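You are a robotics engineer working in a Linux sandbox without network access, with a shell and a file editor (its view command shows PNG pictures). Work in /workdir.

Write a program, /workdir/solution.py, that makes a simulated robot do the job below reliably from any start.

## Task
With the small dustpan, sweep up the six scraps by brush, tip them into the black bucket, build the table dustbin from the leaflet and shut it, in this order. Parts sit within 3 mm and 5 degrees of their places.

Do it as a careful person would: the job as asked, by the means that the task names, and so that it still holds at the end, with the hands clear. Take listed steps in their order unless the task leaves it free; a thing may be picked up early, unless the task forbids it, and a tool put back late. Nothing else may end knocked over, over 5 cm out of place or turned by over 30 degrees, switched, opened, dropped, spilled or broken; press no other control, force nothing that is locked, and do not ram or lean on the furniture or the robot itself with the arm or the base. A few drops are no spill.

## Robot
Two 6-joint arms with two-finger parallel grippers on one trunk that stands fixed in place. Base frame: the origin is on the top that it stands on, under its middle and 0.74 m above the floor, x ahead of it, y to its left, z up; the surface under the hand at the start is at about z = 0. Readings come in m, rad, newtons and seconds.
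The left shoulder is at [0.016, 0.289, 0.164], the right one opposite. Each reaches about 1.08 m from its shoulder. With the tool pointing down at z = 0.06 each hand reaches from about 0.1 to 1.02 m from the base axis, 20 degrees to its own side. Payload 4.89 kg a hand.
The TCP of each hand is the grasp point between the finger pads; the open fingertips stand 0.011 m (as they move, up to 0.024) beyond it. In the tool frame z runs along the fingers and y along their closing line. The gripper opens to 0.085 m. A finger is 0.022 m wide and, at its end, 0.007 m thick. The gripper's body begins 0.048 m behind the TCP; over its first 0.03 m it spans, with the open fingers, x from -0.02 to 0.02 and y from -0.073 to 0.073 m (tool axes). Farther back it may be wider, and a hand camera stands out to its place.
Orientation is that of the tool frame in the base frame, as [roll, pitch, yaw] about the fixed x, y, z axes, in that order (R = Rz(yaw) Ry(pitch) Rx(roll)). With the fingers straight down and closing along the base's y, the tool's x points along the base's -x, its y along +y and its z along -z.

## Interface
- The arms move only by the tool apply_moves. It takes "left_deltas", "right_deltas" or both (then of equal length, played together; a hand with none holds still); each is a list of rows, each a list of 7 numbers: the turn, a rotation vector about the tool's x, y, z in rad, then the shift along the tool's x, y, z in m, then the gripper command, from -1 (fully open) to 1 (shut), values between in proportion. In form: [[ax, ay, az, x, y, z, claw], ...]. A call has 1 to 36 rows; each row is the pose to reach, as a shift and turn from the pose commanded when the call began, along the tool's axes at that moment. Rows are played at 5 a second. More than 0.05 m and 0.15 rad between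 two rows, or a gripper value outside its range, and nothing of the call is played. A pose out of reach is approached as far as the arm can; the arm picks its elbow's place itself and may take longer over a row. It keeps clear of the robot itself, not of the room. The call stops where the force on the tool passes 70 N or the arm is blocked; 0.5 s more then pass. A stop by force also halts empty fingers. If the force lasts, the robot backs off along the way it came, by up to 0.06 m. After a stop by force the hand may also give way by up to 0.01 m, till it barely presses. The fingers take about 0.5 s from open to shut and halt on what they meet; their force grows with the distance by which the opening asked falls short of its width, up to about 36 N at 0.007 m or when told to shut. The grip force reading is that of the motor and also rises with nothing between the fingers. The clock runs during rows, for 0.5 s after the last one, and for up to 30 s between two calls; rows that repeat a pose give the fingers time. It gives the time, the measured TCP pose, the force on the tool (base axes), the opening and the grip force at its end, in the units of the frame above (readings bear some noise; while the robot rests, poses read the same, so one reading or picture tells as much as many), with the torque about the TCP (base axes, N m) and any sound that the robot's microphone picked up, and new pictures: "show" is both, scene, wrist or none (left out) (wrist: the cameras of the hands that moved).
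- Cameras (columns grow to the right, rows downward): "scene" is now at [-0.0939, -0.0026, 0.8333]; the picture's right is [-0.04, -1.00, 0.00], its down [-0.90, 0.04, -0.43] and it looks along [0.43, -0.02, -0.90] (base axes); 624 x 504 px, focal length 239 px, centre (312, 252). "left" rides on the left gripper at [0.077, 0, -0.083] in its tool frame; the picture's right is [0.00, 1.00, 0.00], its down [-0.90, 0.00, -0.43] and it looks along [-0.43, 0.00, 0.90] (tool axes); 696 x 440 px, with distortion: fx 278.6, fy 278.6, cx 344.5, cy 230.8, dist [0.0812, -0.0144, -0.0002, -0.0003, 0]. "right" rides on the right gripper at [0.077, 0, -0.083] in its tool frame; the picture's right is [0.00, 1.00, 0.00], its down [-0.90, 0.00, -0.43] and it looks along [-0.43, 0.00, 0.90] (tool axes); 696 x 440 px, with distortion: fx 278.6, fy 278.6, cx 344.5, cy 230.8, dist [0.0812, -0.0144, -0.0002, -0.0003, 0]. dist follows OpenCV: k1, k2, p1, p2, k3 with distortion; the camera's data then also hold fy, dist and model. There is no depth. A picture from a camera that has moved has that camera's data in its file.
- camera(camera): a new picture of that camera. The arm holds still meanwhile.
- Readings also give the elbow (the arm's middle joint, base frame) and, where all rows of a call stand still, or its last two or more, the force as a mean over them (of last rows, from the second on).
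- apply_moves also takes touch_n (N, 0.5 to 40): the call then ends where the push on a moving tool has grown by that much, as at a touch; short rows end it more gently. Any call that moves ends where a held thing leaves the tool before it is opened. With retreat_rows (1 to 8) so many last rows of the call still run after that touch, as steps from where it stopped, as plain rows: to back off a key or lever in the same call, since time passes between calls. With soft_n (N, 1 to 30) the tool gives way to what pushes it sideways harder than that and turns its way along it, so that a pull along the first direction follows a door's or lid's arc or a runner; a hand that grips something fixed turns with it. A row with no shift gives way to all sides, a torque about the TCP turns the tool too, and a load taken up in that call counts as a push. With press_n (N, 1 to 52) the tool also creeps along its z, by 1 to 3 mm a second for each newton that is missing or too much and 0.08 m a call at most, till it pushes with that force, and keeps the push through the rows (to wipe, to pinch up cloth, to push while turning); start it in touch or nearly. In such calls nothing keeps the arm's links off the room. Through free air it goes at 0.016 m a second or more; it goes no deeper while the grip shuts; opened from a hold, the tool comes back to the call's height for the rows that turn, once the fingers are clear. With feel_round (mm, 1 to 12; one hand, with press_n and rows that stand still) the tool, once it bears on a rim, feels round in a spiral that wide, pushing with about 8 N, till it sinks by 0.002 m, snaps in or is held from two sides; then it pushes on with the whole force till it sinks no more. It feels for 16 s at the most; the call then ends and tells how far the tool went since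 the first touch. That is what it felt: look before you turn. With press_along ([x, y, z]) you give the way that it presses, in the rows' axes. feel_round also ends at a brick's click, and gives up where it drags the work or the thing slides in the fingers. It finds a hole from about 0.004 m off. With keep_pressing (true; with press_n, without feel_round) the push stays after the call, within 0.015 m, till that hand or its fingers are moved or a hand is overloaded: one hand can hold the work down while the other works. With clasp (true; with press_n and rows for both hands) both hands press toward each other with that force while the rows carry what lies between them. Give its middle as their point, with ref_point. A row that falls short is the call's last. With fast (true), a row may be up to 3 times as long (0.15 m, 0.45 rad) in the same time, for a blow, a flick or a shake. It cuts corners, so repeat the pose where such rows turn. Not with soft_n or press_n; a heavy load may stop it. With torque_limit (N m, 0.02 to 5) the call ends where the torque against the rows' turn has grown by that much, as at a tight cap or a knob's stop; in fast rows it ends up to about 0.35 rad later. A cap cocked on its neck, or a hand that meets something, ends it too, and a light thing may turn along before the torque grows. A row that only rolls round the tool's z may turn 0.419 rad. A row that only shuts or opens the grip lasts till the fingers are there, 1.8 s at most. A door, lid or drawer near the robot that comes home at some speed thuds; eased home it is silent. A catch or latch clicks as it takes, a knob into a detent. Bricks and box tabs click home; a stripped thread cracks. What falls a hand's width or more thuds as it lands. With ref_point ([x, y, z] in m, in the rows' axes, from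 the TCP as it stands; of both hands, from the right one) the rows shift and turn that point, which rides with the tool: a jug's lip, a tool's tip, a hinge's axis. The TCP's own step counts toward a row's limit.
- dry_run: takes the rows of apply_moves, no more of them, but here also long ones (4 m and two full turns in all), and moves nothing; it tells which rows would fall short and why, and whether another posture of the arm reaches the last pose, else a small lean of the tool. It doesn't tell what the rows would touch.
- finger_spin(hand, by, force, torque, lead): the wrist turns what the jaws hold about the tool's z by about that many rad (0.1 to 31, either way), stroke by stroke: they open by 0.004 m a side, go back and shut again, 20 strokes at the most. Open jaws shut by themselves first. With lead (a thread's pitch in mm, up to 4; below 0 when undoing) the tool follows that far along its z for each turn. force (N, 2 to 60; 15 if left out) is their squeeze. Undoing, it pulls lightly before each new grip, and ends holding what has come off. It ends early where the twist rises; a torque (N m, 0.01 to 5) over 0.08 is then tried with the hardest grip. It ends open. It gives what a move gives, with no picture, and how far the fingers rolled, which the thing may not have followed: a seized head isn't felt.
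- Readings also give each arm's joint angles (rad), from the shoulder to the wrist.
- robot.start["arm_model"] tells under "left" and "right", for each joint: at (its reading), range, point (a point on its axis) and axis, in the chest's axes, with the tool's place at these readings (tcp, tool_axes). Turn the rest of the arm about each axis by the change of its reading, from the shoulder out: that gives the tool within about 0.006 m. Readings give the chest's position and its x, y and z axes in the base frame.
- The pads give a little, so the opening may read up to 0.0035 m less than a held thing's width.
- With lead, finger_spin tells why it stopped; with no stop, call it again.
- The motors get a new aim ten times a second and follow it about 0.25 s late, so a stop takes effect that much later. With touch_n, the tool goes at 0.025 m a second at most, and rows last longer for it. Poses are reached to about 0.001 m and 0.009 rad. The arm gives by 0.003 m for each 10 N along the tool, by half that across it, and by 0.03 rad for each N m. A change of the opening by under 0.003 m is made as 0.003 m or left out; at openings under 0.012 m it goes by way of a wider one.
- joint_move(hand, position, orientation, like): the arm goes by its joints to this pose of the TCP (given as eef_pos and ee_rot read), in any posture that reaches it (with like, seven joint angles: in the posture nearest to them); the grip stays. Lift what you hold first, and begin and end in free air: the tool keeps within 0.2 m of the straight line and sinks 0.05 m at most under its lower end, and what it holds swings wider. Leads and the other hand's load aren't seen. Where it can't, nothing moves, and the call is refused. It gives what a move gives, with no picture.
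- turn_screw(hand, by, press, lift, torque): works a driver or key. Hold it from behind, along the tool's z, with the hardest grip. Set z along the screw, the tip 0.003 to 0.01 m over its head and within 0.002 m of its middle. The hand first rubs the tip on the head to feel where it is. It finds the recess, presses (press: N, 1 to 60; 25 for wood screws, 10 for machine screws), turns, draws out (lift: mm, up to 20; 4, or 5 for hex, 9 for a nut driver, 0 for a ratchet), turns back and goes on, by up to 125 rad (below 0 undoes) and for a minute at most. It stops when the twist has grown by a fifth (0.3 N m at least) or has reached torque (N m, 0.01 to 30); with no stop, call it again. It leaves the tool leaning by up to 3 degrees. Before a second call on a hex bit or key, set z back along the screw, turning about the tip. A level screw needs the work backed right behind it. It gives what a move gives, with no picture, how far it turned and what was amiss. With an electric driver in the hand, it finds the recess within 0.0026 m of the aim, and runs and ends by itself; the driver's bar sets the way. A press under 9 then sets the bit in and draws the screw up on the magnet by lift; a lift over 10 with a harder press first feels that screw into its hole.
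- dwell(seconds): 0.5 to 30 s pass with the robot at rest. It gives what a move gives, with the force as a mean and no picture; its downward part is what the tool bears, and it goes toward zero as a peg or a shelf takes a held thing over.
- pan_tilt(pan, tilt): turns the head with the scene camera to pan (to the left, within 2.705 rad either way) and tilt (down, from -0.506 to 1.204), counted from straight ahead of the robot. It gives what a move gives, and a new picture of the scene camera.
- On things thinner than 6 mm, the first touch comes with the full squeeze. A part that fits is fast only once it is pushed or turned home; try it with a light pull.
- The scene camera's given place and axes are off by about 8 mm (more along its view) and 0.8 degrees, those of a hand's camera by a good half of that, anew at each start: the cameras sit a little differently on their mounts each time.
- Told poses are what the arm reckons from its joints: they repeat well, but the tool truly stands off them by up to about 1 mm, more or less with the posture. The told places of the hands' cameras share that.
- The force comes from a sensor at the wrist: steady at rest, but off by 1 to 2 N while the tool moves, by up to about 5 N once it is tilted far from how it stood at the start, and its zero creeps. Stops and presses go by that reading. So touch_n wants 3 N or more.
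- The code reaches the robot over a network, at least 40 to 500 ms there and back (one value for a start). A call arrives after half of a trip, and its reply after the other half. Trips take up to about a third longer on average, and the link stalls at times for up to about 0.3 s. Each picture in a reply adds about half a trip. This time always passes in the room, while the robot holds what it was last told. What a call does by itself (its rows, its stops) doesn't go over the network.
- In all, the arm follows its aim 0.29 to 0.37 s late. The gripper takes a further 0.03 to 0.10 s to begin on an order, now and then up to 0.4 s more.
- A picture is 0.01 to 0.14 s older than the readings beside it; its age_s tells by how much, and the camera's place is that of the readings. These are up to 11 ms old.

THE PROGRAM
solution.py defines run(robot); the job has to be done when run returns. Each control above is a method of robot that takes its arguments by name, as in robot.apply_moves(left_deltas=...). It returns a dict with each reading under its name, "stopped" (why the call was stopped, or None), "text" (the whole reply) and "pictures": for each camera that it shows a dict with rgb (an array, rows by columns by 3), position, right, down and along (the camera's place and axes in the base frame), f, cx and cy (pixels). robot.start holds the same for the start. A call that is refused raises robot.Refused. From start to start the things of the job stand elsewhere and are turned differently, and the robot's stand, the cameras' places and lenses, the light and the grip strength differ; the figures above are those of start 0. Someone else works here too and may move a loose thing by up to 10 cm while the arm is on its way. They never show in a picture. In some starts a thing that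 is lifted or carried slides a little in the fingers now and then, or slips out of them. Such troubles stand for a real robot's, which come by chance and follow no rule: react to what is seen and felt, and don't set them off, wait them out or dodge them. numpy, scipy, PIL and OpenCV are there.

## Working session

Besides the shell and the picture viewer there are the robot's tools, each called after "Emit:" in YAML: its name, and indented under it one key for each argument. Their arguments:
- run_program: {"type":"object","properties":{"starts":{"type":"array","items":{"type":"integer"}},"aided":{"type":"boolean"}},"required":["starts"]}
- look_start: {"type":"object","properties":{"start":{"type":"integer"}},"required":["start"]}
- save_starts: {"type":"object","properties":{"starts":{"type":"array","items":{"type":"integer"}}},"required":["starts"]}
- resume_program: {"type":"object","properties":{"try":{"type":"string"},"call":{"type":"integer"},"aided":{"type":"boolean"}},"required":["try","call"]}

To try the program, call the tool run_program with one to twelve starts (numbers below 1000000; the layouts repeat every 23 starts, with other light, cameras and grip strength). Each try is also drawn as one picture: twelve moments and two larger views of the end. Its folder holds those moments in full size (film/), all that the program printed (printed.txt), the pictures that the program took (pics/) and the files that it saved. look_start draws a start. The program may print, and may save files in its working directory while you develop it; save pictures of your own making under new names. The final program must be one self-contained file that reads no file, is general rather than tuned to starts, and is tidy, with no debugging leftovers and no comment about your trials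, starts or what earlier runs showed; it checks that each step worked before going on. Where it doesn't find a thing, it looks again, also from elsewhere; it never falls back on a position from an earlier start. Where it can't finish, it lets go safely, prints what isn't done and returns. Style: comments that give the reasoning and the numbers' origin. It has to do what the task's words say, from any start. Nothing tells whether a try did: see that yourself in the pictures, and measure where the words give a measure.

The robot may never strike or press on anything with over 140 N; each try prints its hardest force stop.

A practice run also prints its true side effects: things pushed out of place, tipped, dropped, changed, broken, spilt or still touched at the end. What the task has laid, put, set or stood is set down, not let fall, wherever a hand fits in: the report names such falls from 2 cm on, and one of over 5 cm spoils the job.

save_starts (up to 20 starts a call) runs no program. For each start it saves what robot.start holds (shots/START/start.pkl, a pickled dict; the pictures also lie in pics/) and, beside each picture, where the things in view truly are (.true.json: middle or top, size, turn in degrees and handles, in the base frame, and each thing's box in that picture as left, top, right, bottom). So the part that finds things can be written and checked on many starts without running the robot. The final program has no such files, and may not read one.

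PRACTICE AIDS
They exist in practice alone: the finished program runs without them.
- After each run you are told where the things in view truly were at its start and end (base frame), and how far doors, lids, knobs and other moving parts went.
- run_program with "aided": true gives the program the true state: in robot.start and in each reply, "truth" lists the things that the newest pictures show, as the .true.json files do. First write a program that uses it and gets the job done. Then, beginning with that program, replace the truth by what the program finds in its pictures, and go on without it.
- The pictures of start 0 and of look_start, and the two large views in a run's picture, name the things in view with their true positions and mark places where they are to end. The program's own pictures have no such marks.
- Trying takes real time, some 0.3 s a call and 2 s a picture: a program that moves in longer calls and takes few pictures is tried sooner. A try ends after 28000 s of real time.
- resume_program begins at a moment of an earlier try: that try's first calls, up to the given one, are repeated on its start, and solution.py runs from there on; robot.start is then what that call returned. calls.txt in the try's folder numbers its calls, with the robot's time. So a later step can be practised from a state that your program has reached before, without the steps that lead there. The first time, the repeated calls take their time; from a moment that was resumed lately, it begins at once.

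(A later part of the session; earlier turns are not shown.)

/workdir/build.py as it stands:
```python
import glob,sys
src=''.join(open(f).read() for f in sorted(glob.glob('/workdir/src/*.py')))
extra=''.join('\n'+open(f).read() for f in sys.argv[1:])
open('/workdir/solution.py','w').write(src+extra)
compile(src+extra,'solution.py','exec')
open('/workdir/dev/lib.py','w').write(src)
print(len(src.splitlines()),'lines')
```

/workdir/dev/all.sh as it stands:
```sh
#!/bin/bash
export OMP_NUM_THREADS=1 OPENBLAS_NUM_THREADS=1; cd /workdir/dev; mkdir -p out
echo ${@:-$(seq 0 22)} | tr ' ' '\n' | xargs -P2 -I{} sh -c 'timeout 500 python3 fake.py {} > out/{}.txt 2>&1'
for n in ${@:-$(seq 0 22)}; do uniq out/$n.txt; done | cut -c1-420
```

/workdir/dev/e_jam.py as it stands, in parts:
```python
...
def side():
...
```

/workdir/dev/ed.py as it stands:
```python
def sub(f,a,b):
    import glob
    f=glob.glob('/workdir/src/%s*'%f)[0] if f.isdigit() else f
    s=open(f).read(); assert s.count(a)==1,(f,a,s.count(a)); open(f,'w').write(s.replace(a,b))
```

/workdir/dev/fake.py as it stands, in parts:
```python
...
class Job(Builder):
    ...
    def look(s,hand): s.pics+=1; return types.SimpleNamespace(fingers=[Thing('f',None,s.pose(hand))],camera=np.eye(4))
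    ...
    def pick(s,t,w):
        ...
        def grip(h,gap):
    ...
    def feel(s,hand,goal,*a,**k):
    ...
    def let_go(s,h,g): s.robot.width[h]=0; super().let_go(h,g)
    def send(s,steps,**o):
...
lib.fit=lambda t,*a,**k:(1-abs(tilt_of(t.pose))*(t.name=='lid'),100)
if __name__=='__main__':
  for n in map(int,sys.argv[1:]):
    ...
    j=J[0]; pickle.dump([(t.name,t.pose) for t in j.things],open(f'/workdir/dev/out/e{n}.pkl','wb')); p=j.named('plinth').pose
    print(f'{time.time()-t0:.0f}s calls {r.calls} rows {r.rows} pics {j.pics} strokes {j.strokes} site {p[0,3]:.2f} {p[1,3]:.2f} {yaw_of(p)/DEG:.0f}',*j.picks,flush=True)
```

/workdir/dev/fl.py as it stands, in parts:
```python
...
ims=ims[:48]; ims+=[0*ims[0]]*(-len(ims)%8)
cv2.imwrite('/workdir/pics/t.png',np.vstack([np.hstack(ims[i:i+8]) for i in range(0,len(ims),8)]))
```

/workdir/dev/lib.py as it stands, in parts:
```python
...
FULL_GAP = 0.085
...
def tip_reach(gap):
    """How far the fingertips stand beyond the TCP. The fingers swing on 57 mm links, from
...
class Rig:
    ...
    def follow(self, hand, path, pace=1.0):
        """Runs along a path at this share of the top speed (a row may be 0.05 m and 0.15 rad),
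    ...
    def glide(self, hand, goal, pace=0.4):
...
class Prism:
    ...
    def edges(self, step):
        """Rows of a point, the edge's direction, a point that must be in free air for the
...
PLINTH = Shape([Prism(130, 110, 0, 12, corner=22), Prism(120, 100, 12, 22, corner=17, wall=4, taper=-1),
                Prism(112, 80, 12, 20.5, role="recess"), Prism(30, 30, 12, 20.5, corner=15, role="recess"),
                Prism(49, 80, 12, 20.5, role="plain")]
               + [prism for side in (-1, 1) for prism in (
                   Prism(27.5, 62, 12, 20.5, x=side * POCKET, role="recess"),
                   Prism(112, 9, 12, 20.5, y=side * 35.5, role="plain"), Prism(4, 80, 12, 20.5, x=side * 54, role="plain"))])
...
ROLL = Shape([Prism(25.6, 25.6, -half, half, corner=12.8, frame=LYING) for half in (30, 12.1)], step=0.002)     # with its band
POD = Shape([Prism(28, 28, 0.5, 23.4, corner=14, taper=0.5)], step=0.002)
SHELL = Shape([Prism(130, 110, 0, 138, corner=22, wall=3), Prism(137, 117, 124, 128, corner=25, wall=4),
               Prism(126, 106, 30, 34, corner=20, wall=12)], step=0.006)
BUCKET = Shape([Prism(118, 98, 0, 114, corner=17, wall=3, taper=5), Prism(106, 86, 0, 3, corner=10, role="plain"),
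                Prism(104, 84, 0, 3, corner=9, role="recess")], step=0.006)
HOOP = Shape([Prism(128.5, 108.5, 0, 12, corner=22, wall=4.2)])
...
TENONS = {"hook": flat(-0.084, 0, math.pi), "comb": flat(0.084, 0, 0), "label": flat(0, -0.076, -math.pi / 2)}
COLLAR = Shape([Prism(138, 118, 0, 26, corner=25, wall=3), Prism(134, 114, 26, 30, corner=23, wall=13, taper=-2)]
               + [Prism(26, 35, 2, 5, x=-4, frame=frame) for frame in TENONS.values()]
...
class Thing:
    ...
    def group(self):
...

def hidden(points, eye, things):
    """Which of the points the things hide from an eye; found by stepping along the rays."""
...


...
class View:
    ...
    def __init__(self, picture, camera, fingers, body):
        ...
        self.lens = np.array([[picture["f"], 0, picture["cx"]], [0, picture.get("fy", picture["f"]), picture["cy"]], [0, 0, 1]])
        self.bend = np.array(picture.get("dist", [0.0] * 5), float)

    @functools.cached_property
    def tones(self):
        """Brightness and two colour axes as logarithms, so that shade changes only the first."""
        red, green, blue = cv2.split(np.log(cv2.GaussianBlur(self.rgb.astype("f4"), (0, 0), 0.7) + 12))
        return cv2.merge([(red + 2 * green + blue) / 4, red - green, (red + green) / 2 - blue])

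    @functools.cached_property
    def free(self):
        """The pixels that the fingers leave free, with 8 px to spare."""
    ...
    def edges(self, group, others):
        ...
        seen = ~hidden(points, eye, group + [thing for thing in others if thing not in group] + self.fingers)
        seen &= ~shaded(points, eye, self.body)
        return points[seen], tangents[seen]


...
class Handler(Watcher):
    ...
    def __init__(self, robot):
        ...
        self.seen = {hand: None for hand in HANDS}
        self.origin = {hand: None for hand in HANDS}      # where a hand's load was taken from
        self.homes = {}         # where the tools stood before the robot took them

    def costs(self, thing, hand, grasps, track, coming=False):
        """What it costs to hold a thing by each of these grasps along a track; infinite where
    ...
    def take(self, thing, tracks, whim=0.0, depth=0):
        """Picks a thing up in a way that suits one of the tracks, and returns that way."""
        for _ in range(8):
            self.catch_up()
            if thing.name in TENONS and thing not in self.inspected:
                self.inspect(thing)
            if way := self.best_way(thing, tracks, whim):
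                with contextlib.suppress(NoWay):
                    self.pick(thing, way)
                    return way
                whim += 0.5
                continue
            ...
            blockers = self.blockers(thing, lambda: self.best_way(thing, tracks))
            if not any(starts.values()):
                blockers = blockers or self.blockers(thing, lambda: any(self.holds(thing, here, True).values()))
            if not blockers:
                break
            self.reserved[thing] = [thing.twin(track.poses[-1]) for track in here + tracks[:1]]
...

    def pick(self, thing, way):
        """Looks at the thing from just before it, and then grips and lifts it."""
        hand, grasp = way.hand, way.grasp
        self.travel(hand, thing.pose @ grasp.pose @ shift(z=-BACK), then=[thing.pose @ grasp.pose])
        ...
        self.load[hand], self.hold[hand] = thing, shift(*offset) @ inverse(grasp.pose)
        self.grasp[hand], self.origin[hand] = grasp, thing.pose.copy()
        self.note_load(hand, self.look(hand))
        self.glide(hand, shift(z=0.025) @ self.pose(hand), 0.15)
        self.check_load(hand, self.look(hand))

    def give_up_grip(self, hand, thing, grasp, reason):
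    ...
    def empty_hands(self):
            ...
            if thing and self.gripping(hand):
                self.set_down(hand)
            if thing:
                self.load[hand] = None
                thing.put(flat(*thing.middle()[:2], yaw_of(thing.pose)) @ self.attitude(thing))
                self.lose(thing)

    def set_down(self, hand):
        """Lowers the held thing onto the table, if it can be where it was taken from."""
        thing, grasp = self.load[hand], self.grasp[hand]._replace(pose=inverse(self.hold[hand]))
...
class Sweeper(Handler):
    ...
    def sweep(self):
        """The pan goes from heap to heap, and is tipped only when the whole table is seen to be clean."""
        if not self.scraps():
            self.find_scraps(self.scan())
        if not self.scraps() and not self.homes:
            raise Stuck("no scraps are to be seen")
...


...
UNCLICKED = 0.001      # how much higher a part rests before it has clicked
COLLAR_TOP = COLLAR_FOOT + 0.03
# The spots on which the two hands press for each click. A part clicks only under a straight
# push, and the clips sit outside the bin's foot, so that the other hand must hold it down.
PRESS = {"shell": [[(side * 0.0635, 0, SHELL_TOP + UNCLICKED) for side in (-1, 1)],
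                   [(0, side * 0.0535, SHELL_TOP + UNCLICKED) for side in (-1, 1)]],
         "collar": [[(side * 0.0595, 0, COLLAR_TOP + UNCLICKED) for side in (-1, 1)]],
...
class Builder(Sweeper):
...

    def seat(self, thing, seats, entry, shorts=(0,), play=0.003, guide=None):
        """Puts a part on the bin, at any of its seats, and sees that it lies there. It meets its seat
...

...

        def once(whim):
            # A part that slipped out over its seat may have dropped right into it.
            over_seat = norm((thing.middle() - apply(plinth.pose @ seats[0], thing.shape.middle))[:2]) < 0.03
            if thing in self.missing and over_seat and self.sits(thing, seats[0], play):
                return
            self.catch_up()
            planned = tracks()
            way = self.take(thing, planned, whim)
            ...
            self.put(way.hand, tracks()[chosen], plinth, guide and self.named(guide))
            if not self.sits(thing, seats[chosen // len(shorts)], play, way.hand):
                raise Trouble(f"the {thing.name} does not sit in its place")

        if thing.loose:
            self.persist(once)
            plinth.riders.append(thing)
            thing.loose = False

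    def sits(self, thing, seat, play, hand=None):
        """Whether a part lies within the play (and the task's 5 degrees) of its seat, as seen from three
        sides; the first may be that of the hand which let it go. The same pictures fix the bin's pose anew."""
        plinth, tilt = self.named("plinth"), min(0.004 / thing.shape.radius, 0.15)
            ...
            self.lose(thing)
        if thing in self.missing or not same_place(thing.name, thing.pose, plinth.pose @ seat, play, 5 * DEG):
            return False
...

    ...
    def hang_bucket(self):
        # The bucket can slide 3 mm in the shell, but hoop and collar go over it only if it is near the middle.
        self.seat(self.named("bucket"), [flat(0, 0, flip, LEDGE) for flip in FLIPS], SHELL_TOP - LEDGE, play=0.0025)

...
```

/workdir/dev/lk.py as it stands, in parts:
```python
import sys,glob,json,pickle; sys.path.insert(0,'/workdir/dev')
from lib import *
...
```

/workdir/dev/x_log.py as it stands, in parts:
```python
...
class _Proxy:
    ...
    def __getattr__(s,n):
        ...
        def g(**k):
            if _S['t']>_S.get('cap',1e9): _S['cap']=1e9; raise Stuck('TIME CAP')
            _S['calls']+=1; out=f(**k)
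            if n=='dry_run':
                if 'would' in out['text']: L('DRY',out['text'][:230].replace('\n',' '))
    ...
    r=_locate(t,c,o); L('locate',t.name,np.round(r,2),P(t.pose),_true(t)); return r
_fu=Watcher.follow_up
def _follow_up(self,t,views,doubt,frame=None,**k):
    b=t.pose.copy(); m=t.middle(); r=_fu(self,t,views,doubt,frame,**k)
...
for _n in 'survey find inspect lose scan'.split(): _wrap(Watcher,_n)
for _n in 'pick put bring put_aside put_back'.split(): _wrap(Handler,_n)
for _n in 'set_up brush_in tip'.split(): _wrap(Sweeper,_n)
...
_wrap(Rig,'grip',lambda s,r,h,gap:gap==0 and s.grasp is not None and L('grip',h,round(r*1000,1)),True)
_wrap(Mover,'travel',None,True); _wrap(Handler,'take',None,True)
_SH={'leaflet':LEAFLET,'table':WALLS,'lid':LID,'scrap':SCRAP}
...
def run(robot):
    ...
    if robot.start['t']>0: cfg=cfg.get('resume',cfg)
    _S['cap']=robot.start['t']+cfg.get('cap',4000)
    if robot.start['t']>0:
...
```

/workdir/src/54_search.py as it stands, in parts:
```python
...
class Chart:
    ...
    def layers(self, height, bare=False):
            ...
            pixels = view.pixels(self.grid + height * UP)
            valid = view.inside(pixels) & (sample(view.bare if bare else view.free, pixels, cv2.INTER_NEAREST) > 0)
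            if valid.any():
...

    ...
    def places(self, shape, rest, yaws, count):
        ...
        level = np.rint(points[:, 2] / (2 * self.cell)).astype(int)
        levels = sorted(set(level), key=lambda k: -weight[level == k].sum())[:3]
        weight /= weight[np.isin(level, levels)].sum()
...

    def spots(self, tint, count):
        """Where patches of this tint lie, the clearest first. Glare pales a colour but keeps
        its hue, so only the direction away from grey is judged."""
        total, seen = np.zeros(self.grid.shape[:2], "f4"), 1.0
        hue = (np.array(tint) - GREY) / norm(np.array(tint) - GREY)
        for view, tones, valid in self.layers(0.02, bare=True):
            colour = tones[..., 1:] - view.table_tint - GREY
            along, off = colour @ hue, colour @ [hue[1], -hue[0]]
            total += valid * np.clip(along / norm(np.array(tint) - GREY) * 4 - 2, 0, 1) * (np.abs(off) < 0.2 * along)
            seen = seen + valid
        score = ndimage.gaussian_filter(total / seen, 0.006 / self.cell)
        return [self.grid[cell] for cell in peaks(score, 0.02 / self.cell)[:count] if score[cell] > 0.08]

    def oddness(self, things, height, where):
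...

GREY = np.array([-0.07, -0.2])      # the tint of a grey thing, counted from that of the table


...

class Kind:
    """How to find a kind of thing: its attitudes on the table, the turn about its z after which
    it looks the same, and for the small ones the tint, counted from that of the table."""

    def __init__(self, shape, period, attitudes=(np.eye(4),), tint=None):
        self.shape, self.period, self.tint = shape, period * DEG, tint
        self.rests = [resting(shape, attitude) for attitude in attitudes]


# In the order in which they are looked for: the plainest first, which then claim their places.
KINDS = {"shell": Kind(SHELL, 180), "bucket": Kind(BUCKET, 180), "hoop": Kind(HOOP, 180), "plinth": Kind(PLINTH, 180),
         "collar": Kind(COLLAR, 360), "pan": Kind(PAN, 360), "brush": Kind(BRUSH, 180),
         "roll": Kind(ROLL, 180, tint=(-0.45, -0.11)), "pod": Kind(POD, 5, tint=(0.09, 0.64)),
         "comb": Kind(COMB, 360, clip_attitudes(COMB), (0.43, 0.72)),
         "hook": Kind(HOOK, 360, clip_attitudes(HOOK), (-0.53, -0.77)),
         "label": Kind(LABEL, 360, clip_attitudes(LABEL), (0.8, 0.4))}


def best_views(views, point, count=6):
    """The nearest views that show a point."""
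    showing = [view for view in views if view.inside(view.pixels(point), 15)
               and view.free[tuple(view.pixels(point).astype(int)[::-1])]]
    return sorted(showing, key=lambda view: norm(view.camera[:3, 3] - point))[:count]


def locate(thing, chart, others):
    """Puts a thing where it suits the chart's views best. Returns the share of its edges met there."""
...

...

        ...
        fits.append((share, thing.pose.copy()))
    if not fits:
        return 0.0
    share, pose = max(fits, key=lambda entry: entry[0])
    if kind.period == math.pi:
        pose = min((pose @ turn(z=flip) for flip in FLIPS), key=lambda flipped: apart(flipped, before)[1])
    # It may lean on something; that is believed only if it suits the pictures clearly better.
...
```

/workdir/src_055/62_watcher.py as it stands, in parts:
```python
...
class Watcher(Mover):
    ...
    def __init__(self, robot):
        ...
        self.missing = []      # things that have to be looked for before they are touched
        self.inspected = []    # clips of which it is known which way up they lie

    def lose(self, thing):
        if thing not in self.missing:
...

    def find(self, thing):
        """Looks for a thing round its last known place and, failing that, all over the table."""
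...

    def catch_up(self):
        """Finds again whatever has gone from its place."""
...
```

```bash
cd /workdir && rm -rf src_056 && cp -r src src_056 && head -32 src/10_geometry.py && cat > /tmp/e1.py <<'E'
import sys; sys.path.insert(0,'/workdir/dev')
from ed import sub
# --- sight
sub('50','''        self.bend = np.array(picture.get("dist", [0.0] * 5), float)
''','''        self.bend = np.array(picture.get("dist", [0.0] * 5), float)
        self.unclaimed = np.ones(self.rgb.shape[:2], "u1")

    def besides(self, things):
        """The same view without the edges that these things account for."""
        view, (points, tangents) = copy.copy(self), self.edges(things, [])
        strokes = self.pixels(points[:, None] + 0.003 * tangents[:, None] * [[-1], [1]])
        view.unclaimed = cv2.polylines(np.ones_like(self.unclaimed), list(np.rint(strokes).astype("i4")), False, 0, 3)
        return view
''')
sub('50','''        seen &= ~shaded(points, eye, self.body)
''','''        seen &= ~shaded(points, eye, self.body) & (self.unclaimed[tuple(np.rint(self.pixels(points)).astype(int).T[::-1])] > 0)
''')
sub('50','''def hidden(points, eye, things):''','''def clearance(thing, others):
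    """How far a thing is from the table or from the nearest other thing."""
    return min(thing.lowest(), distance_to(others, thing.points(), 0.05).min())


def settle(thing, others):
    """Lowers a thing straight down until it touches something."""
    while (gap := clearance(thing, others)) > 0.002:
        thing.move(shift(z=-gap))


def hidden(points, eye, things):''')
# --- search
sub('54','''(sample(view.bare if bare else view.free, pixels, cv2.INTER_NEAREST) > 0)''','''(sample(view.bare if bare else view.free * view.unclaimed, pixels, cv2.INTER_NEAREST) > 0)''')
sub('54','''key=lambda k: -weight[level == k].sum())[:3]''','''key=lambda k: -weight[level == k].sum())[:7 if tilt_of(rest) else 3]''')
sub('54','''    def spots(self, tint, count):
        """Where patches of this tint lie, the clearest first. Glare pales a colour but keeps
        its hue, so only the direction away from grey is judged."""
        total, seen = np.zeros(self.grid.shape[:2], "f4"), 1.0
        hue = (np.array(tint) - GREY) / norm(np.array(tint) - GREY)
        for view, tones, valid in self.layers(0.02, bare=True):
            colour = tones[..., 1:] - view.table_tint - GREY
            along, off = colour @ hue, colour @ [hue[1], -hue[0]]
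            total += valid * np.clip(along / norm(np.array(tint) - GREY) * 4 - 2, 0, 1) * (np.abs(off) < 0.2 * along)
            seen = seen + valid
        score = ndimage.gaussian_filter(total / seen, 0.006 / self.cell)
        return [self.grid[cell] for cell in peaks(score, 0.02 / self.cell)[:count] if score[cell] > 0.08]
''','''    def spots(self, tint, height):
        """Where patches of this tint lie at this height, the clearest first."""
        total, seen = np.zeros(self.grid.shape[:2], "f4"), 1.0
        for view, tones, valid in self.layers(height, bare=True):
            total += valid * likeness(tones[..., 1:] - view.table_tint, tint)
            seen = seen + valid
        score = ndimage.gaussian_filter(total / seen, 0.006 / self.cell)
        return [self.grid[cell] + height * UP for cell in peaks(score, 0.02 / self.cell)[:8] if score[cell] > 0.08]

    def ring(self):
        """The pose of the hoop, however it has come to rest: poses drawn at random are bred until
        they lie on green in all views."""
        maps = [ndimage.distance_transform_edt(view.bare * likeness(view.tones[..., 1:] - view.table_tint, GREEN) < 0.5).astype("f4")
                for view in self.views]
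        points, count = RANDOM.permutation(HOOP.skin)[:40] - HOOP.middle, 3000
        poses = np.tile(np.eye(4), (count, 1, 1))
        poses[:, :3, 3] = RANDOM.uniform(self.grid[0, 0], self.grid[-1, -1] + 0.17 * UP, (count, 3))
        poses[:, :3, :3] = Rotation.from_euler("xyz", RANDOM.normal(0, (0.6, 0.6, 3), (count, 3))).as_matrix()
        for reach in np.geomspace(0.04, 0.002, 30):
            misfit = sum(np.minimum(sample(away, view.pixels(carried(poses, points))), 3 + 700 * reach).mean(1)
                         for view, away in zip(self.views, maps))
            best = poses[np.argsort(misfit)[:count // 10]]
            steps = np.tile(np.eye(4), (count - len(best), 1, 1))
            steps[:, :3, 3] = RANDOM.normal(0, reach / 2, (len(steps), 3))
            steps[:, :3, :3] = Rotation.from_rotvec(RANDOM.normal(0, reach / 2 / HOOP.radius, (len(steps), 3))).as_matrix()
            poses = np.concatenate([best, np.tile(best, (9, 1, 1)) @ steps])
        # It is the same either way up.
        return best[0] @ turn(x=math.pi * (best[0][2, 2] < 0)) @ shift(*-HOOP.middle)
''')
sub('54','''GREY = np.array([-0.07, -0.2])      # the tint of a grey thing, counted from that of the table
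''','''GREY, GREEN = np.array([(-0.07, -0.2), (-0.45, -0.11)])      # tints, counted from that of the table


def likeness(tints, tint):
    """How well tints agree with one, from 0 to 1. Glare pales a colour but keeps its hue, so
    mainly the direction away from grey is judged."""
    hue = (tint - GREY) / norm(tint - GREY)
    along, off = (tints - GREY) @ hue, (tints - GREY) @ [hue[1], -hue[0]]
    return np.clip(along / norm(tint - GREY) * 4 - 2, 0, 1) * (np.abs(off) < 0.2 * along)
''')
s=open('/workdir/src/54_search.py').read()
a=s.index('class Kind:'); b=s.index('def best_views')
s=s[:a]+'''class Kind:
    """How to find a kind of thing: the turn about its z after which it looks the same, its attitudes
    on the table and those into which it may topple, and for the small ones the tint."""

    def __init__(self, shape, period, attitudes=(np.eye(4),), sides=(), tint=None):
        self.shape, self.period, self.tint = shape, period * DEG, tint
        self.rests = [resting(shape, attitude) for attitude in attitudes]
        # A large thing that has fallen may be propped up on another, which is 10 to 50 mm high.
        props = [turn(**{axis: angle * DEG}) for axis in "xy" for angle in (-24, -12, 12, 24) if tint is None]
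        self.falls = [resting(shape, prop @ attitude) for attitude in (*attitudes, *sides) for prop in (np.eye(4), *props)]


SIDES = (turn(x=math.pi / 2), turn(y=math.pi / 2))
# In the order in which they are looked for: the plainest first, which then claim their places.
KINDS = {"shell": Kind(SHELL, 180, sides=SIDES), "bucket": Kind(BUCKET, 180, sides=SIDES), "hoop": Kind(HOOP, 180),
         "plinth": Kind(PLINTH, 180), "collar": Kind(COLLAR, 360), "pan": Kind(PAN, 360), "brush": Kind(BRUSH, 180),
         "roll": Kind(ROLL, 180, sides=SIDES[:1], tint=GREEN), "pod": Kind(POD, 5, sides=SIDES[:1], tint=(0.09, 0.64)),
         "comb": Kind(COMB, 360, clip_attitudes(COMB), tint=(0.43, 0.72)),
         "hook": Kind(HOOK, 360, clip_attitudes(HOOK), tint=(-0.53, -0.77)),
         "label": Kind(LABEL, 360, clip_attitudes(LABEL), tint=(0.8, 0.4))}


'''+s[b:]
a=s.index('def locate('); b=s.index('    if not fits:')
s=s[:a]+'''def likely_poses(thing, chart, others, fallen=False):
    """Poses that a thing might have, the likeliest first."""
    # The half-built bin is known by the last of its large parts.
    mark = [part for part in thing.group() if part is thing or part.name in ("shell", "collar")][-1]
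    kind, seat, found = KINDS[mark.name], inverse(thing.pose) @ mark.pose, []
    rests, period = (kind.falls, 2 * math.pi) if fallen else (kind.rests, kind.period)
    # What has fallen may lie on the bin.
    rivals = [other for other in others if other.loose or other.name == "roll" or not fallen]

    def vacant(point):
        return from_feet(point) > 0 and all(
            norm(other.middle()[:2] - point[:2]) > min(0.4 * other.shape.radius, 0.035) for other in rivals)

    if fallen and thing.name == "hoop":
        return [pose @ turn(z=yaw) for pose in (chart.ring(), chart.ring()) for yaw in (0, math.pi / 2)]
    if kind.tint is not None:
        for height in (0.02, 0.16) if fallen else (0.02,):
            for spot in list(filter(vacant, chart.spots(kind.tint, height)))[:1]:
                for rest, yaw in itertools.product(rests, np.arange(0, period - 1e-6, 30 * DEG)):
                    thing.put(flat(*spot[:2], yaw, fallen * (height + 0.02)) @ rest)
                    settle(thing, others)
                    share, _ = fit(thing, best_views(chart.views, spot, 4), others, (0.005, 0.005, 0.003 * fallen, 0, 0, 0.18), rounds=1)
                    found.append((share, thing.pose.copy()))
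    else:
        # A shape that is nearly the same after half a turn is tried both ways.
        for rest, yaws in itertools.product(rests, np.arange(0, period - 1e-6, 5 * DEG).reshape(-1, 36)):
            places = chart.places(kind.shape, rest @ seat, yaws, 10)
            places = [(score, pose @ inverse(seat)) for score, pose in places if vacant(apply(pose, kind.shape.middle))]
            found += places[:1 if fallen else 4]
    return [pose for _, pose in sorted(found, key=lambda place: -place[0])]


def locate_fallen(thing, chart, others, guesses):
    """Puts a thing where it suits the chart's views best, in any attitude in which it rests on
    something. Returns the share of its edges met there, less if few of them show."""
    fits, sway = [(0.0, thing.pose.copy())], min(0.008 / thing.shape.radius, 0.25)
    for pose in guesses + likely_poses(thing, chart, others, fallen=True)[:20]:
        thing.put(pose)
        for _ in range(2):
            share, count = fit(thing, best_views(chart.views, thing.middle()), others, (0.005, 0.005, 0.005, sway, sway, sway))
        if abs(clearance(thing, others)) < 0.005:
            fits.append((share * count / (count + 20), thing.pose.copy()))
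    share, pose = max(fits, key=lambda entry: entry[0])
    thing.put(pose)
    return share


def locate(thing, chart, others):
    """Puts a thing where on the table it suits the chart's views best. Returns the share of its edges met there."""
    kind, before, fits = KINDS[thing.group()[-1].name if False else thing.name], thing.pose.copy(), []
    for pose in likely_poses(thing, chart, others)[:12]:
        thing.put(pose)
        share, _ = fit(thing, best_views(chart.views, thing.middle()), others, (0.004, 0.004, 0, 0, 0, 0.1))
        fits.append((share, thing.pose.copy()))
'''+s[b:]
s=s.replace('''    kind, before, fits = KINDS[thing.group()[-1].name if False else thing.name], thing.pose.copy(), []''','''    before, fits = thing.pose.copy(), []''')
s=s.replace('''    if kind.period == math.pi:
        pose = min(''','''    if KINDS[thing.name].period == math.pi and all(part.name != "collar" for part in thing.group()):
        pose = min(''')
open('/workdir/src/54_search.py','w').write(s)
# --- watcher
sub('62','''        self.inspected = []    # clips of which it is known which way up they lie
''','''        self.inspected = []    # clips of which it is known which way up they lie
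        self.dropped = {}      # things that have left the fingers, each with poses that it may have now
''')
s=open('/workdir/src/62_watcher.py').read()
a=s.index('    def find(self'); b=s.index('    def catch_up')
s=s[:a]+'''    def search(self, thing, views, *area):
        """Puts a thing where it suits the views of an area best, and returns the share of its edges met.
        That it does not rest plainly on the table is believed only if that suits them clearly better."""
        if not views:
            return 0.0
        others = self.in_sight(thing)
        chart = Chart([view.besides(others) for view in views], *area)
        share, pose = locate(thing, chart, others), thing.pose.copy()
        if thing.loose and (thing in self.dropped or share < SURE):
            if (fallen := locate_fallen(thing, chart, others, self.dropped.get(thing, []))) > share + 0.08:
                return fallen
            thing.put(pose)
        return share

    def find(self, thing):
        """Looks for a thing round its last known place and, failing that, all over the table."""
        best, pose = 0.0, thing.pose.copy()
        for wide, least in ((False, SURE), (True, FOUND), (True, THERE)):
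            if wide:
                self.search(thing, self.scan(), *WHOLE_TABLE)
            spot = thing.middle() * (1, 1, 0.6)
            share = self.search(thing, self.look_at(spot, 0.32, 4, (15, 30, 45)), spot[:2], 0.5, 0.003)
            if share > best:
                best, pose = share, thing.pose.copy()
            thing.put(pose)
            if best >= least:
                self.missing = [other for other in self.missing if other is not thing]
                return
        raise Trouble(f"the {thing.name} is nowhere to be seen")

    def inspect(self, thing):
        """Which way up a clip lies shows only from near by and from several sides."""
        pose = thing.pose.copy()
        if self.search(thing, self.look_at(thing.middle(), 0.17, 3, (35, 50)), thing.middle()[:2], 0.16, 0.002) < THERE:
            thing.put(pose)
            self.lose(thing)
            raise Trouble(f"the {thing.name} is not where it was")
        self.inspected.append(thing)

'''+s[b:]
open('/workdir/src/62_watcher.py','w').write(s)
E
python3 /tmp/e1.py; grep -n -A4 "def from_feet" src/20_body.py; grep -n -A3 "^def tilt_of" src/10_geometry.py
```

```text
import collections
import contextlib
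import functools
import itertools
import math
import re

import cv2
import numpy as np
from scipy import fft, ndimage, optimize
from scipy.spatial.transform import Rotation

HANDS = ("left", "right")
OTHER = {"left": "right", "right": "left"}
MM = 0.001
DEG = math.pi / 180
FLIPS = (0, math.pi)
RANDOM = np.random.default_rng(0)


class Trouble(Exception):
    """A step did not work out; the text says what was seen or felt."""


class NoWay(Trouble):
    """No motion was found for a step, and none was begun."""


class Stuck(Exception):
    """Trying again would not help."""


118:def from_feet(points):
119-    """How far points lie, seen from above, from the feet of the arms and of the mast."""
120-    feet = ((0.06, 0.42, 0.076), (0.06, -0.42, 0.076), (0, 0, 0.052))
121-    return np.min([norm(points[..., :2] - (x, y)) - radius for x, y, radius in feet], 0)
122-
75:def tilt_of(pose):
76-    return math.acos(np.clip(pose[2, 2], -1, 1))
77-
78-
```

```bash
cd /workdir && cat > /tmp/e2.py <<'E'
import sys; sys.path.insert(0,'/workdir/dev')
from ed import sub
sub('10','import contextlib\n','import contextlib\nimport copy\n')
sub('64','''        self.origin = {hand: None for hand in HANDS}      # where a hand's load was taken from
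''','''        self.origin = {hand: None for hand in HANDS}      # where a hand's load was taken from
        self.goal = {hand: None for hand in HANDS}        # and where it is to go
        self.toppled = set()    # things that have been found on their sides
''')
sub('64','''            self.catch_up()
            if thing.name in TENONS and''','''            self.stand_up(thing)
            if thing.name in TENONS and''')
sub('64','''                    self.pick(thing, way)
                    return way
''','''                    self.close_on(thing, way)
                    self.glide(way.hand, shift(z=0.025) @ self.pose(way.hand), 0.15)
                    self.check_load(way.hand, self.look(way.hand))
                    return way
''')
sub('64','''            if not any(starts.values()):
                blockers = blockers or self.blockers(thing, lambda: any(self.holds(thing, here, True).values()))
            if not blockers:
''','''            if not blockers and not any(starts.values()) and not (blockers := self.blockers(thing, graspable)):
                self.drag(thing, graspable)
                continue
            if not blockers:
''')
sub('64','''        """Picks a thing up in a way that suits one of the tracks, and returns that way."""
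''','''        """Picks a thing up in a way that suits one of the tracks, and returns that way."""
        def graspable():
            return any(self.holds(thing, [lowering(thing.pose)], coming=True).values())

''')
sub('64','''    def pick(self, thing, way):
        """Looks at the thing from just before it, and then grips and lifts it."""
''','''    def risings(self, thing):
        """Tracks that tip a thing from its side onto its foot. The foot's edge skims the table, which
        bears the weight if the pinch yields; where room is short, it slides under the thing meanwhile."""
        along = thing.pose[:3, 2] * (1, 1, 0) / norm(thing.pose[:2, 2])
        swing_up, attitude = tilt_of(thing.pose) * np.cross(along, UP), shift(*-thing.pose[:3, 3]) @ thing.pose
        tracks = [Track([shift(*(thing.middle() - part * travel * along)[:2], 0.003)
                         @ resting(thing.shape, nudge([0, 0, 0, *part * swing_up]) @ attitude) for part in np.linspace(0.15, 1, 7)],
                        True, -3 * travel) for travel in (0.1, 0.05, 0)]
        return [track for track in tracks
                if distance_to(self.others(thing), carried(np.array(track.poses), thing.shape.skin), 0.02).min() > 0.002]

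    def stand_up(self, thing):
        """Finds whatever is missing, and sets the shell or the bucket upright if it lies on its side."""
        for _ in range(5):
            self.catch_up()
            if thing.name not in ("shell", "bucket") or tilt_of(thing.pose) < 45 * DEG:
                return
            self.toppled.add(thing)
            if not (way := self.best_way(thing, self.risings(thing), 0.3)):
                self.drag(thing, lambda: self.best_way(thing, self.risings(thing)))
                continue
            hand, before = way.hand, thing.pose.copy()
            self.close_on(thing, way)
            poses = flat(*(thing.pose @ inverse(before))[:2, 3], yaw_of(thing.pose @ inverse(before))) @ np.array(way.track.poses)
            self.follow(hand, lines([self.pose(hand), *poses @ inverse(self.hold[hand])]), 0.3)
            self.feel(hand, shift(z=-0.012) @ self.pose(hand), 0.002)
            self.let_go(hand, shift(z=-0.003) @ poses[-1])
            self.lose(thing)
        raise NoWay(f"the {thing.name} stays on its side")

    def drag(self, thing, test):
        """Where no grasp has room, the shut fingertips bear on a thing's top and draw it away from
        what is near it; if they can, to where a test succeeds."""
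        things, points, options = self.others(thing), thing.points(), []
        top = points[np.argmax(points[:, 2] - 0.5 * norm(points[:, :2] - thing.middle()[:2]))]
        for heading in np.arange(0, 360, 20) * DEG if thing.lowest() < 0.02 else ():
            steps = np.array([shift(*apply(turn(z=heading), (length, 0, 0))) for length in np.linspace(0, 0.08, 11)])
            room = np.minimum(distance_to(things, carried(steps, points), 0.06), from_feet(carried(steps, points))).min(1)
            if room.min() > min(room[0], 0.005) - 0.002:
                with self.supposing([(thing, steps[-1] @ thing.pose)]):
                    options.append((0.2 * norm(thing.middle()[:2] - (0.33, 0)) - room[-1] - bool(test()), heading, steps))
        for (_, heading, steps), lean, hand, quarter in itertools.product(
                sorted(options, key=lambda option: option[0]), np.array([0, 25, 45]) * DEG, HANDS, range(4)):
            tools = steps @ flat(*top[:2], heading, top[2]) @ turn(y=lean) @ turn(z=quarter * math.pi / 2) @ DOWN @ shift(z=-tip_reach(0))
            if not self.load[hand] and self.slack(hand, shift(z=0.003) @ tools, 0, things, WORK).min() > 0:
                with contextlib.suppress(NoWay):
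                    self.grip(hand, 0)
                    self.travel(hand, shift(z=0.04) @ tools[0], then=tools)
                    self.feel(hand, shift(z=-0.008) @ tools[0], force=3)
                    self.send({hand: inverse(tools[0]) @ tools}, press_n=4, press_along=(-tools[0][2, :3]).tolist())
                    self.glide(hand, shift(z=0.05) @ self.pose(hand))
                    thing.move(steps[-1])
                    return self.lose(thing)
        raise NoWay(f"no hand can get at the {thing.name}")

    def close_on(self, thing, way):
        """Looks at the thing from just before it, and then grips it."""
''')
sub('64','''        self.grasp[hand], self.origin[hand] = grasp, thing.pose.copy()
        self.note_load(hand, self.look(hand))
        self.glide(hand, shift(z=0.025) @ self.pose(hand), 0.15)
        self.check_load(hand, self.look(hand))
''','''        self.grasp[hand], self.origin[hand], self.goal[hand] = grasp, thing.pose.copy(), way.track.poses[-1]
        self.dropped.pop(thing, None)
        self.note_load(hand, self.look(hand))
''')
sub('64','''                self.set_down(hand)
            if thing:
                self.load[hand] = None
                thing.put(flat(*thing.middle()[:2], yaw_of(thing.pose)) @ self.attitude(thing))
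                self.lose(thing)
''','''                self.set_down(hand)
            elif thing:
                self.load[hand] = None
                settle(thing, self.in_sight(thing))
                self.dropped[thing] = [thing.pose.copy(), self.goal[hand]]
            if thing:
                self.lose(thing)
''')
sub('70','''        self.catch_up()
        self.ready_bucket()
''','''        self.stand_up(bucket)
        self.ready_bucket()
''')
sub('70','''        if not self.scraps():
            self.find_scraps(self.scan())
        if not self.scraps() and not self.homes:''','''        self.toppled.clear()
        if not self.scraps():
            self.find_scraps(self.scan())
        if not self.scraps() and not self.homes:''')
sub('80','''            # A part that slipped out over its seat may have dropped right into it.
            over_seat = norm((thing.middle() - apply(plinth.pose @ seats[0], thing.shape.middle))[:2]) < 0.03
            if thing in self.missing and over_seat and self.sits(thing, seats[0], play):
                return
            self.catch_up()
''','''            self.stand_up(thing)
            if self.named("bucket") in self.toppled:      # it may have spilled the scraps
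                self.sweep()
            # A part that slipped out just over its seat may have dropped into it. After the bucket's long fall that won't do.
            for seat in seats if thing.name != "bucket" else ():
                if same_place(thing.name, thing.pose, plinth.pose @ seat, SEAT_PLAY, 5 * DEG) and self.sits(thing, seat):
                    return
''')
sub('80','''seats[chosen // len(shorts)], play, way.hand)''','''seats[chosen // len(shorts)], way.hand)''')
sub('80','''        if thing.loose:
            self.persist(once)
''','''        if thing.loose:
            self.heard = ""
            self.persist(once, 6)
''')
sub('80','shorts=(0,), play=0.003, guide=None','shorts=(0,), guide=None')
sub('80','''    def sits(self, thing, seat, play, hand=None):
        """Whether a part lies within the play (and the task's 5 degrees) of its seat, as seen from three
        sides; the first''','''    def sits(self, thing, seat, hand=None):
        """Whether a part lies in its seat, as seen from three
        sides; the first''')
sub('80','''        """Whether a part lies in its seat, as seen from three
        sides; the first may be that of the hand which let it go. The same pictures fix the bin's pose anew."""''','''        """Whether a part lies in its seat, as seen from three sides; the first may be that
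        of the hand which let it go. The same pictures fix the bin's pose anew."""''')
sub('80','plinth.pose @ seat, play, 5 * DEG)','plinth.pose @ seat, SEAT_PLAY, 5 * DEG)')
sub('80','''        # The bucket can slide 3 mm in the shell, but hoop and collar go over it only if it is near the middle.
        self.seat(self.named("bucket"), [flat(0, 0, flip, LEDGE) for flip in FLIPS], SHELL_TOP - LEDGE, play=0.0025)''','''        self.seat(self.named("bucket"), [flat(0, 0, flip, LEDGE) for flip in FLIPS], SHELL_TOP - LEDGE)''')
sub('80','''COLLAR_TOP = COLLAR_FOOT + 0.03
''','''COLLAR_TOP = COLLAR_FOOT + 0.03
# A part that is down in its seat is held to 3 mm by the seat's walls (bucket and hoop, once the collar
# is on), and one that is not stands out by 8 mm or more. Pictures tell its place to some 2 mm.
SEAT_PLAY = 0.005
''')
# wrapper
f='/workdir/dev/x_log.py'
sub(f,"'pick put bring put_aside put_back'","'close_on put bring put_aside put_back drag'")
sub(f,'''_fu=Watcher.follow_up
''','''_lf=locate_fallen
def locate_fallen(t,c,o,g):
    t0=_time.process_time(); r=_lf(t,c,o,g); L('fallen',t.name,'pic',_S['pics'],np.round(r,2),P(t.pose),_true(t),f'{_time.process_time()-t0:.0f}s'); return r
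_fu=Watcher.follow_up
''')
E
python3 /tmp/e2.py; python3 build.py dev/x_log.py; sed -n '/^def nudge/,/^$/p;/^def lines/,/^$/p' src/10_geometry.py; grep -n "pick\|def \|^class " dev/fake.py | cut -c1-140
cat > dev/fallv.py <<'E'
# fallv.py RUN name pic0 pic1 x y : offline search for a fallen thing
from lk import *
import time,lib
def test(run,name,a,b,x,y,show=True):
    LK=looks(run); vs=[view_of(LK[k])[0] for k in range(a,b+1)]; T=view_of(LK[b])[1]
    t=[q for q in T if q.name==name][0]; oth=[q for q in T if q not in t.group() and q.name not in('table',) and not (q.name=='scrap' and '056' in run)]
    for q in T:
        if q.riders and q.name=='plinth':
            for g in q.group(): g.loose=False
    ch=Chart([v.besides(oth) for v in vs],(x/1000,y/1000),0.5,0.003)
    def rep(w,s,t0):
        m=true_mid(LK[b],t); print(run,name,w,round(s,2),f'{time.time()-t0:.0f}s','y%.0f t%.0f'%(yaw_of(t.pose)/DEG,tilt_of(t.pose)/DEG),m and (np.round((m['centre']-t.middle())*1000),m['yaw'],m['tilt']))
    t0=time.time(); rep('plain',locate(t,ch,oth),t0)
    t0=time.time(); rep('fallen',locate_fallen(t,ch,oth,[]),t0)
    if show: cv2.imwrite('/workdir/pics/t.png',np.hstack([draw(v,[(t,(0,0,255))],t.middle(),110,1,others=oth) for v in vs]))
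if __name__=='__main__':
    for c in sys.argv[1:]:
        r,n,*k=c.split(','); test(r,n,*map(int,k))
E
cd dev; export OMP_NUM_THREADS=1; python3 fallv.py 056_start12,bucket,22,25,300,200 056_start18,bucket,35,38,200,50 055_start6,hoop,126,128,260,200 055_start11,bucket,66,68,250,300
```

```text
2774 lines
def nudge(six):
    """A small motion, given as a shift and a rotation vector."""
    return shift(*six[:3]) @ turn(*six[3:])

def lines(poses, step=0.02, angle_step=0.1):
    return np.concatenate([line(a, b, step, angle_step) for a, b in zip(poses, poses[1:])])

1:import os,sys,pickle,time,traceback,types
7:class Refused(Exception): pass
8:class Robot:
10:    def __init__(s,n):
11:        s.start=pickle.load(open(f'/workdir/shots/{n}/start.pkl','rb')); s.r={k:v for k,v in s.start.items() if k!='pictures'}; s.width={
12:    def dry_run(s,**o): return dict(text='')
13:    def apply_moves(s,**o):
24:class Job(Builder):
25:    def __init__(s,robot,n): super().__init__(robot); s.n=n; s.pics=0; s.picks=[]; s.true=np.array(pickle.load(open(f'/workdir/dev/cal/s{
26:    def look(s,hand): s.pics+=1; return types.SimpleNamespace(fingers=[Thing('f',None,s.pose(hand))],camera=np.eye(4))
27:    def take_stock(s,chart):
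30:    def follow_up(s,*a,**k): return True
31:    def inspect(s,t): s.look_at(t.middle(),0.17,3,(35,50)); s.inspected.append(t)
32:    def find(s,t): s.missing.remove(t)
33:    def litter(s,*a): return list(s.true)
34:    def pan_is_empty(s): return True
35:    def pick(s,t,w):
37:        def grip(h,gap):
41:        try: super().pick(t,w)
43:        s.picks.append(f'{t.name}:{w.hand[0]}{round(lean_of(s.pose(w.hand))/DEG)}/{round(lean_of(w.track.poses[-1]@w.grasp.pose)/DEG)}')
44:    def stage(s,thing,tracks,starts,ends,*a):
48:    def blockers(s,thing,test):
52:    def feel(s,hand,goal,*a,**k):
56:    def let_go(s,h,g): s.robot.width[h]=0; super().let_go(h,g)
57:    def send(s,steps,**o):
75:def steps_of(job):
90:    j=J[0]; pickle.dump([(t.name,t.pose) for t in j.things],open(f'/workdir/dev/out/e{n}.pkl','wb')); p=j.named('plinth').pose
91:    print(f'{time.time()-t0:.0f}s calls {r.calls} rows {r.rows} pics {j.pics} strokes {j.strokes} site {p[0,3]:.2f} {p[1,3]:.2f} {yaw_of(
056_start12 bucket plain 0.24 1s y-103 t0 (array([ -8.,  14., -10.]), -16.0, 88)
056_start12 bucket fallen 0.73 7s y-15 t88 (array([ 0., -1.,  0.]), -16.0, 88)
056_start18 bucket plain 0.25 1s y149 t0 (array([-22.,   0., -10.]), -126.0, 88)
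056_start18 bucket fallen 0.65 6s y-125 t87 (array([1., 1., 1.]), -126.0, 88)
055_start6 hoop plain 0.78 0s y-33 t0 (array([-1.,  1.,  0.]), -33.0, 180)
055_start6 hoop fallen 0.0 1s y-33 t0 (array([-1.,  1.,  0.]), -33.0, 180)Traceback (most recent call last):
  File "/workdir/dev/fallv.py", line 18, in <module>
    r,n,*k=c.split(','); test(r,n,*map(int,k))
                         ~~~~^^^^^^^^^^^^^^^^^
  File "/workdir/dev/fallv.py", line 15, in test
    if show: cv2.imwrite('/workdir/pics/t.png',np.hstack([draw(v,[(t,(0,0,255))],t.middle(),110,1,others=oth) for v in vs]))
                                               ~~~~~~~~~^^^^^^^^^^^^^^^^^^^^^^^^^^^^^^^^^^^^^^^^^^^^^^^^^^^^^^^^^^^^^^^^^^^
    return _nx.concatenate(arrs, 1, dtype=dtype, casting=casting)
           ~~~~~~~~~~~~~~~^^^^^^^^^^^^^^^^^^^^^^^^^^^^^^^^^^^^^^^
ValueError: all the input array dimensions except for the concatenation axis must match exactly, but along dimension 0, the array at index 0 has size 220 and the array at index 1 has size 0
```

```bash
cd /workdir/dev; export OMP_NUM_THREADS=1; cat > /tmp/t.py <<'E'
import sys; sys.path.insert(0,'/workdir/dev')
from lk import *
LK=looks('055_start6'); vs=[view_of(LK[k])[0] for k in (126,127,128)]
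ch=Chart(vs,(0.26,0.2),0.5,0.003)
for i in range(4):
    p=ch.ring(); print(np.round(apply(p,HOOP.middle)*1000),yaw_of(p)/DEG,tilt_of(p)/DEG)
ims=[]
for v in vs:
    m=v.bare*likeness(v.tones[...,1:]-v.table_tint,GREEN); im=v.rgb[...,::-1].copy(); im[m>=0.5]=(0,0,255); ims.append(im[::2,::2]); print(v.table_tint)
cv2.imwrite('/workdir/pics/t.png',np.hstack(ims))
E
python3 /tmp/t.py; python3 fallv.py 055_start11,bucket,66,68,250,300
```

```text
[299. 288.   1.] -80.32878615550712 69.41276559108856
[296. 288.   3.] 98.25019192991029 69.88605300915259
[308. 284.   9.] 69.9254776887367 71.57851896046418
[299. 288.   3.] 87.70970427295876 69.40977395156307
[-0.02735734  0.03544259]
[-0.02843261  0.03649354]
[-0.02884626  0.03988647]
055_start11 bucket plain 0.25 0s y8 t0 (array([301., 117.,  -1.]), 106.0, 77)
055_start11 bucket fallen 0.37 6s y96 t78 (array([ 0.,  2., -4.]), 106.0, 77)
```

View /workdir/pics/t.png

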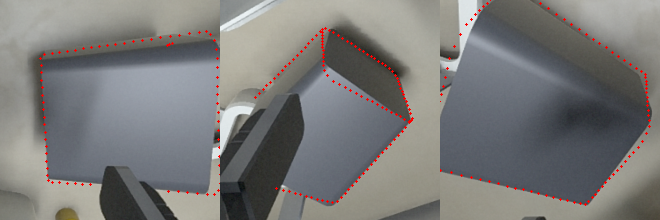

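```bash
cd /workdir && cat > /tmp/e3.py <<'E'
import sys; sys.path.insert(0,'/workdir/dev')
from ed import sub
sub('54','''            misfit = sum(np.minimum(sample(away, view.pixels(carried(poses, points))), 3 + 700 * reach).mean(1)
                         for view, away in zip(self.views, maps))
            best = poses[np.argsort(misfit)[:count // 10]]
''','''            poses[:, 2, 3] -= np.minimum(carried(poses, points)[..., 2].min(1), 0)
            misfit = sum(np.minimum(sample(away, view.pixels(carried(poses, points))), 3 + 700 * reach).mean(1)
                         for view, away in zip(self.views, maps))
            best = poses[np.argsort(misfit)[:count // 10]]
''')
sub('54','''    fits, sway = [(0.0, thing.pose.copy())], min(0.008 / thing.shape.radius, 0.25)
    for pose in guesses + likely_poses(thing, chart, others, fallen=True)[:20]:
        thing.put(pose)
        for _ in range(2):
            share, count = fit(thing, best_views(chart.views, thing.middle()), others, (0.005, 0.005, 0.005, sway, sway, sway))
        if abs(clearance(thing, others)) < 0.005:
            fits.append((share * count / (count + 20), thing.pose.copy()))
    share, pose = max(fits, key=lambda entry: entry[0])
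    thing.put(pose)
    return share
''','''    best, best_pose = 0.0, thing.pose.copy()
    doubt, middle = np.repeat([0.005, min(0.008 / thing.shape.radius, 0.25)], 3), shift(*thing.shape.middle)
    # A fit may stop short of the truth, so the last ones begin at random round the best so far.
    for pose in guesses + likely_poses(thing, chart, others, fallen=True)[:20] + [None] * 16:
        thing.put(best_pose @ middle @ nudge(RANDOM.normal(0, doubt)) @ inverse(middle) if pose is None else pose)
        for _ in range(2):
            share, count = fit(thing, best_views(chart.views, thing.middle()), others, doubt)
        if share * count / (count + 20) > best and abs(clearance(thing, others)) < 0.005:
            best, best_pose = share * count / (count + 20), thing.pose.copy()
    thing.put(best_pose)
    return best
''')
f='/workdir/dev/fake.py'
sub(f,'def pick(s,t,w)','def close_on(s,t,w)'); sub(f,'super().pick(t,w)','super().close_on(t,w)')
f='/workdir/dev/x_log.py'
sub(f,'''            _S['calls']+=1; out=f(**k)
''','''            arm=_S.get('arm'); cut=False
            if arm and n=='apply_moves' and arm['h']+'_deltas' in k:
                rows=np.array(k[arm['h']+'_deltas'])
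                if rows[0,6]<0.999: _S['arm']=None
                elif arm['n']<len(rows):
                    rows=rows[:arm['n']+3]; rows[arm['n']:,6]=arm['claw']; rows=np.concatenate([rows,rows[-1:]])[:36]
                    k={arm['h']+'_deltas':rows.tolist(),**({'touch_n':k['touch_n']} if 'touch_n' in k else {})}; cut=True
                else: arm['n']-=len(rows)
            _S['calls']+=1; out=f(**k)
            if cut:
                _S['arm']=None; _S['calls']+=2; heard=out.get('heard') or ''
                out=f(**{arm['h']+'_deltas':[[0]*6+[arm['claw']]]*4}); heard+=out.get('heard') or ''
                out=dict(f(**{arm['h']+'_deltas':[[0]*6+[1]]*3}),stopped='stopped: INJECTED '+arm['name']+' left the tool',heard=heard)
''')
sub(f,'''_wrap(Mover,'travel',None,True); _wrap(Handler,'take',None,True)''','''_RG=np.random.default_rng(); _hit=collections.Counter()
def _arm(s,w,t,*a):
    if _hit[t]<1 and _RG.random()<_S['cfg'].get('inject',{}).get(t.name,0):
        _hit[t]+=1; _S['arm']=dict(h=w.hand,name=t.name,n=int(_RG.integers(5,42)),claw=float(1-2*(w.grasp.width+0.004)/FULL_GAP))
_wrap(Mover,'travel',None,True); _wrap(Handler,'take',_arm,True)''')
sub(f,'''    _S['cap']=robot.start['t']''','''    _S['cfg']=cfg; _S['cap']=robot.start['t']''')
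E
python3 /tmp/e3.py; python3 build.py dev/x_log.py; cd dev; export OMP_NUM_THREADS=1;  python3 fallv.py 055_start11,bucket,66,68,250,300; python3 /tmp/t.py | head -4; ./all.sh 13 20
```

```text
2776 lines
055_start11 bucket plain 0.25 0s y8 t0 (array([301., 117.,  -1.]), 106.0, 77)
055_start11 bucket fallen 0.67 7s y105 t77 (array([-0.,  0., -0.]), 106.0, 77)
[303. 273.  54.] 10.59945496309302 72.38086574502876
[295. 265.  63.] -78.08815363350041 69.76280775612156
[309. 270.  55.] -171.10755141641448 69.13103840137818
[297. 266.  63.] -79.57710558272096 71.4484485715301
--- 13
Trouble: the right hand finds no way to [0.22 0.19 0.22].
163s calls 561 rows 5765 pics 186 strokes 7 site 0.22 0.10 -90 roll:r0/0 hook:r0/0 pan:l0/0 brush:r1/0 bucket:r15/15 pan:l30/42 plinth:l0/0 roll:r0/0 roll:l0/0 pod:l0/0 shell:l0/0 bucket:l3/3 hoop:l0/0 collar:l0/0 hook:r0/0 hook:r15/15 hook:r15/15 comb:r15/15 label:r0/0 label:r45/45 label:r0/0
--- 20
Trouble: the right hand finds no way to [ 0.25 -0.16  0.18].
Trouble: the right hand finds no way to [ 0.24 -0.01  0.22].
122s calls 545 rows 5261 pics 185 strokes 4 site 0.24 -0.10 -90 hook:r15/15 pan:r0/0 brush:r0/0 bucket:l3/3 pan:r30/42 pan:r45/27 pan:r0/0 plinth:r0/0 roll:r0/0 roll:r0/0 pod:r2/0 shell:l0/0 bucket:r3/3 hoop:r0/0 collar:l0/0 hook:r15/15 hook:r15/15 hook:r0/0 hook:r15/15 comb:r0/0 label:r30/60 label:r0/0
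```

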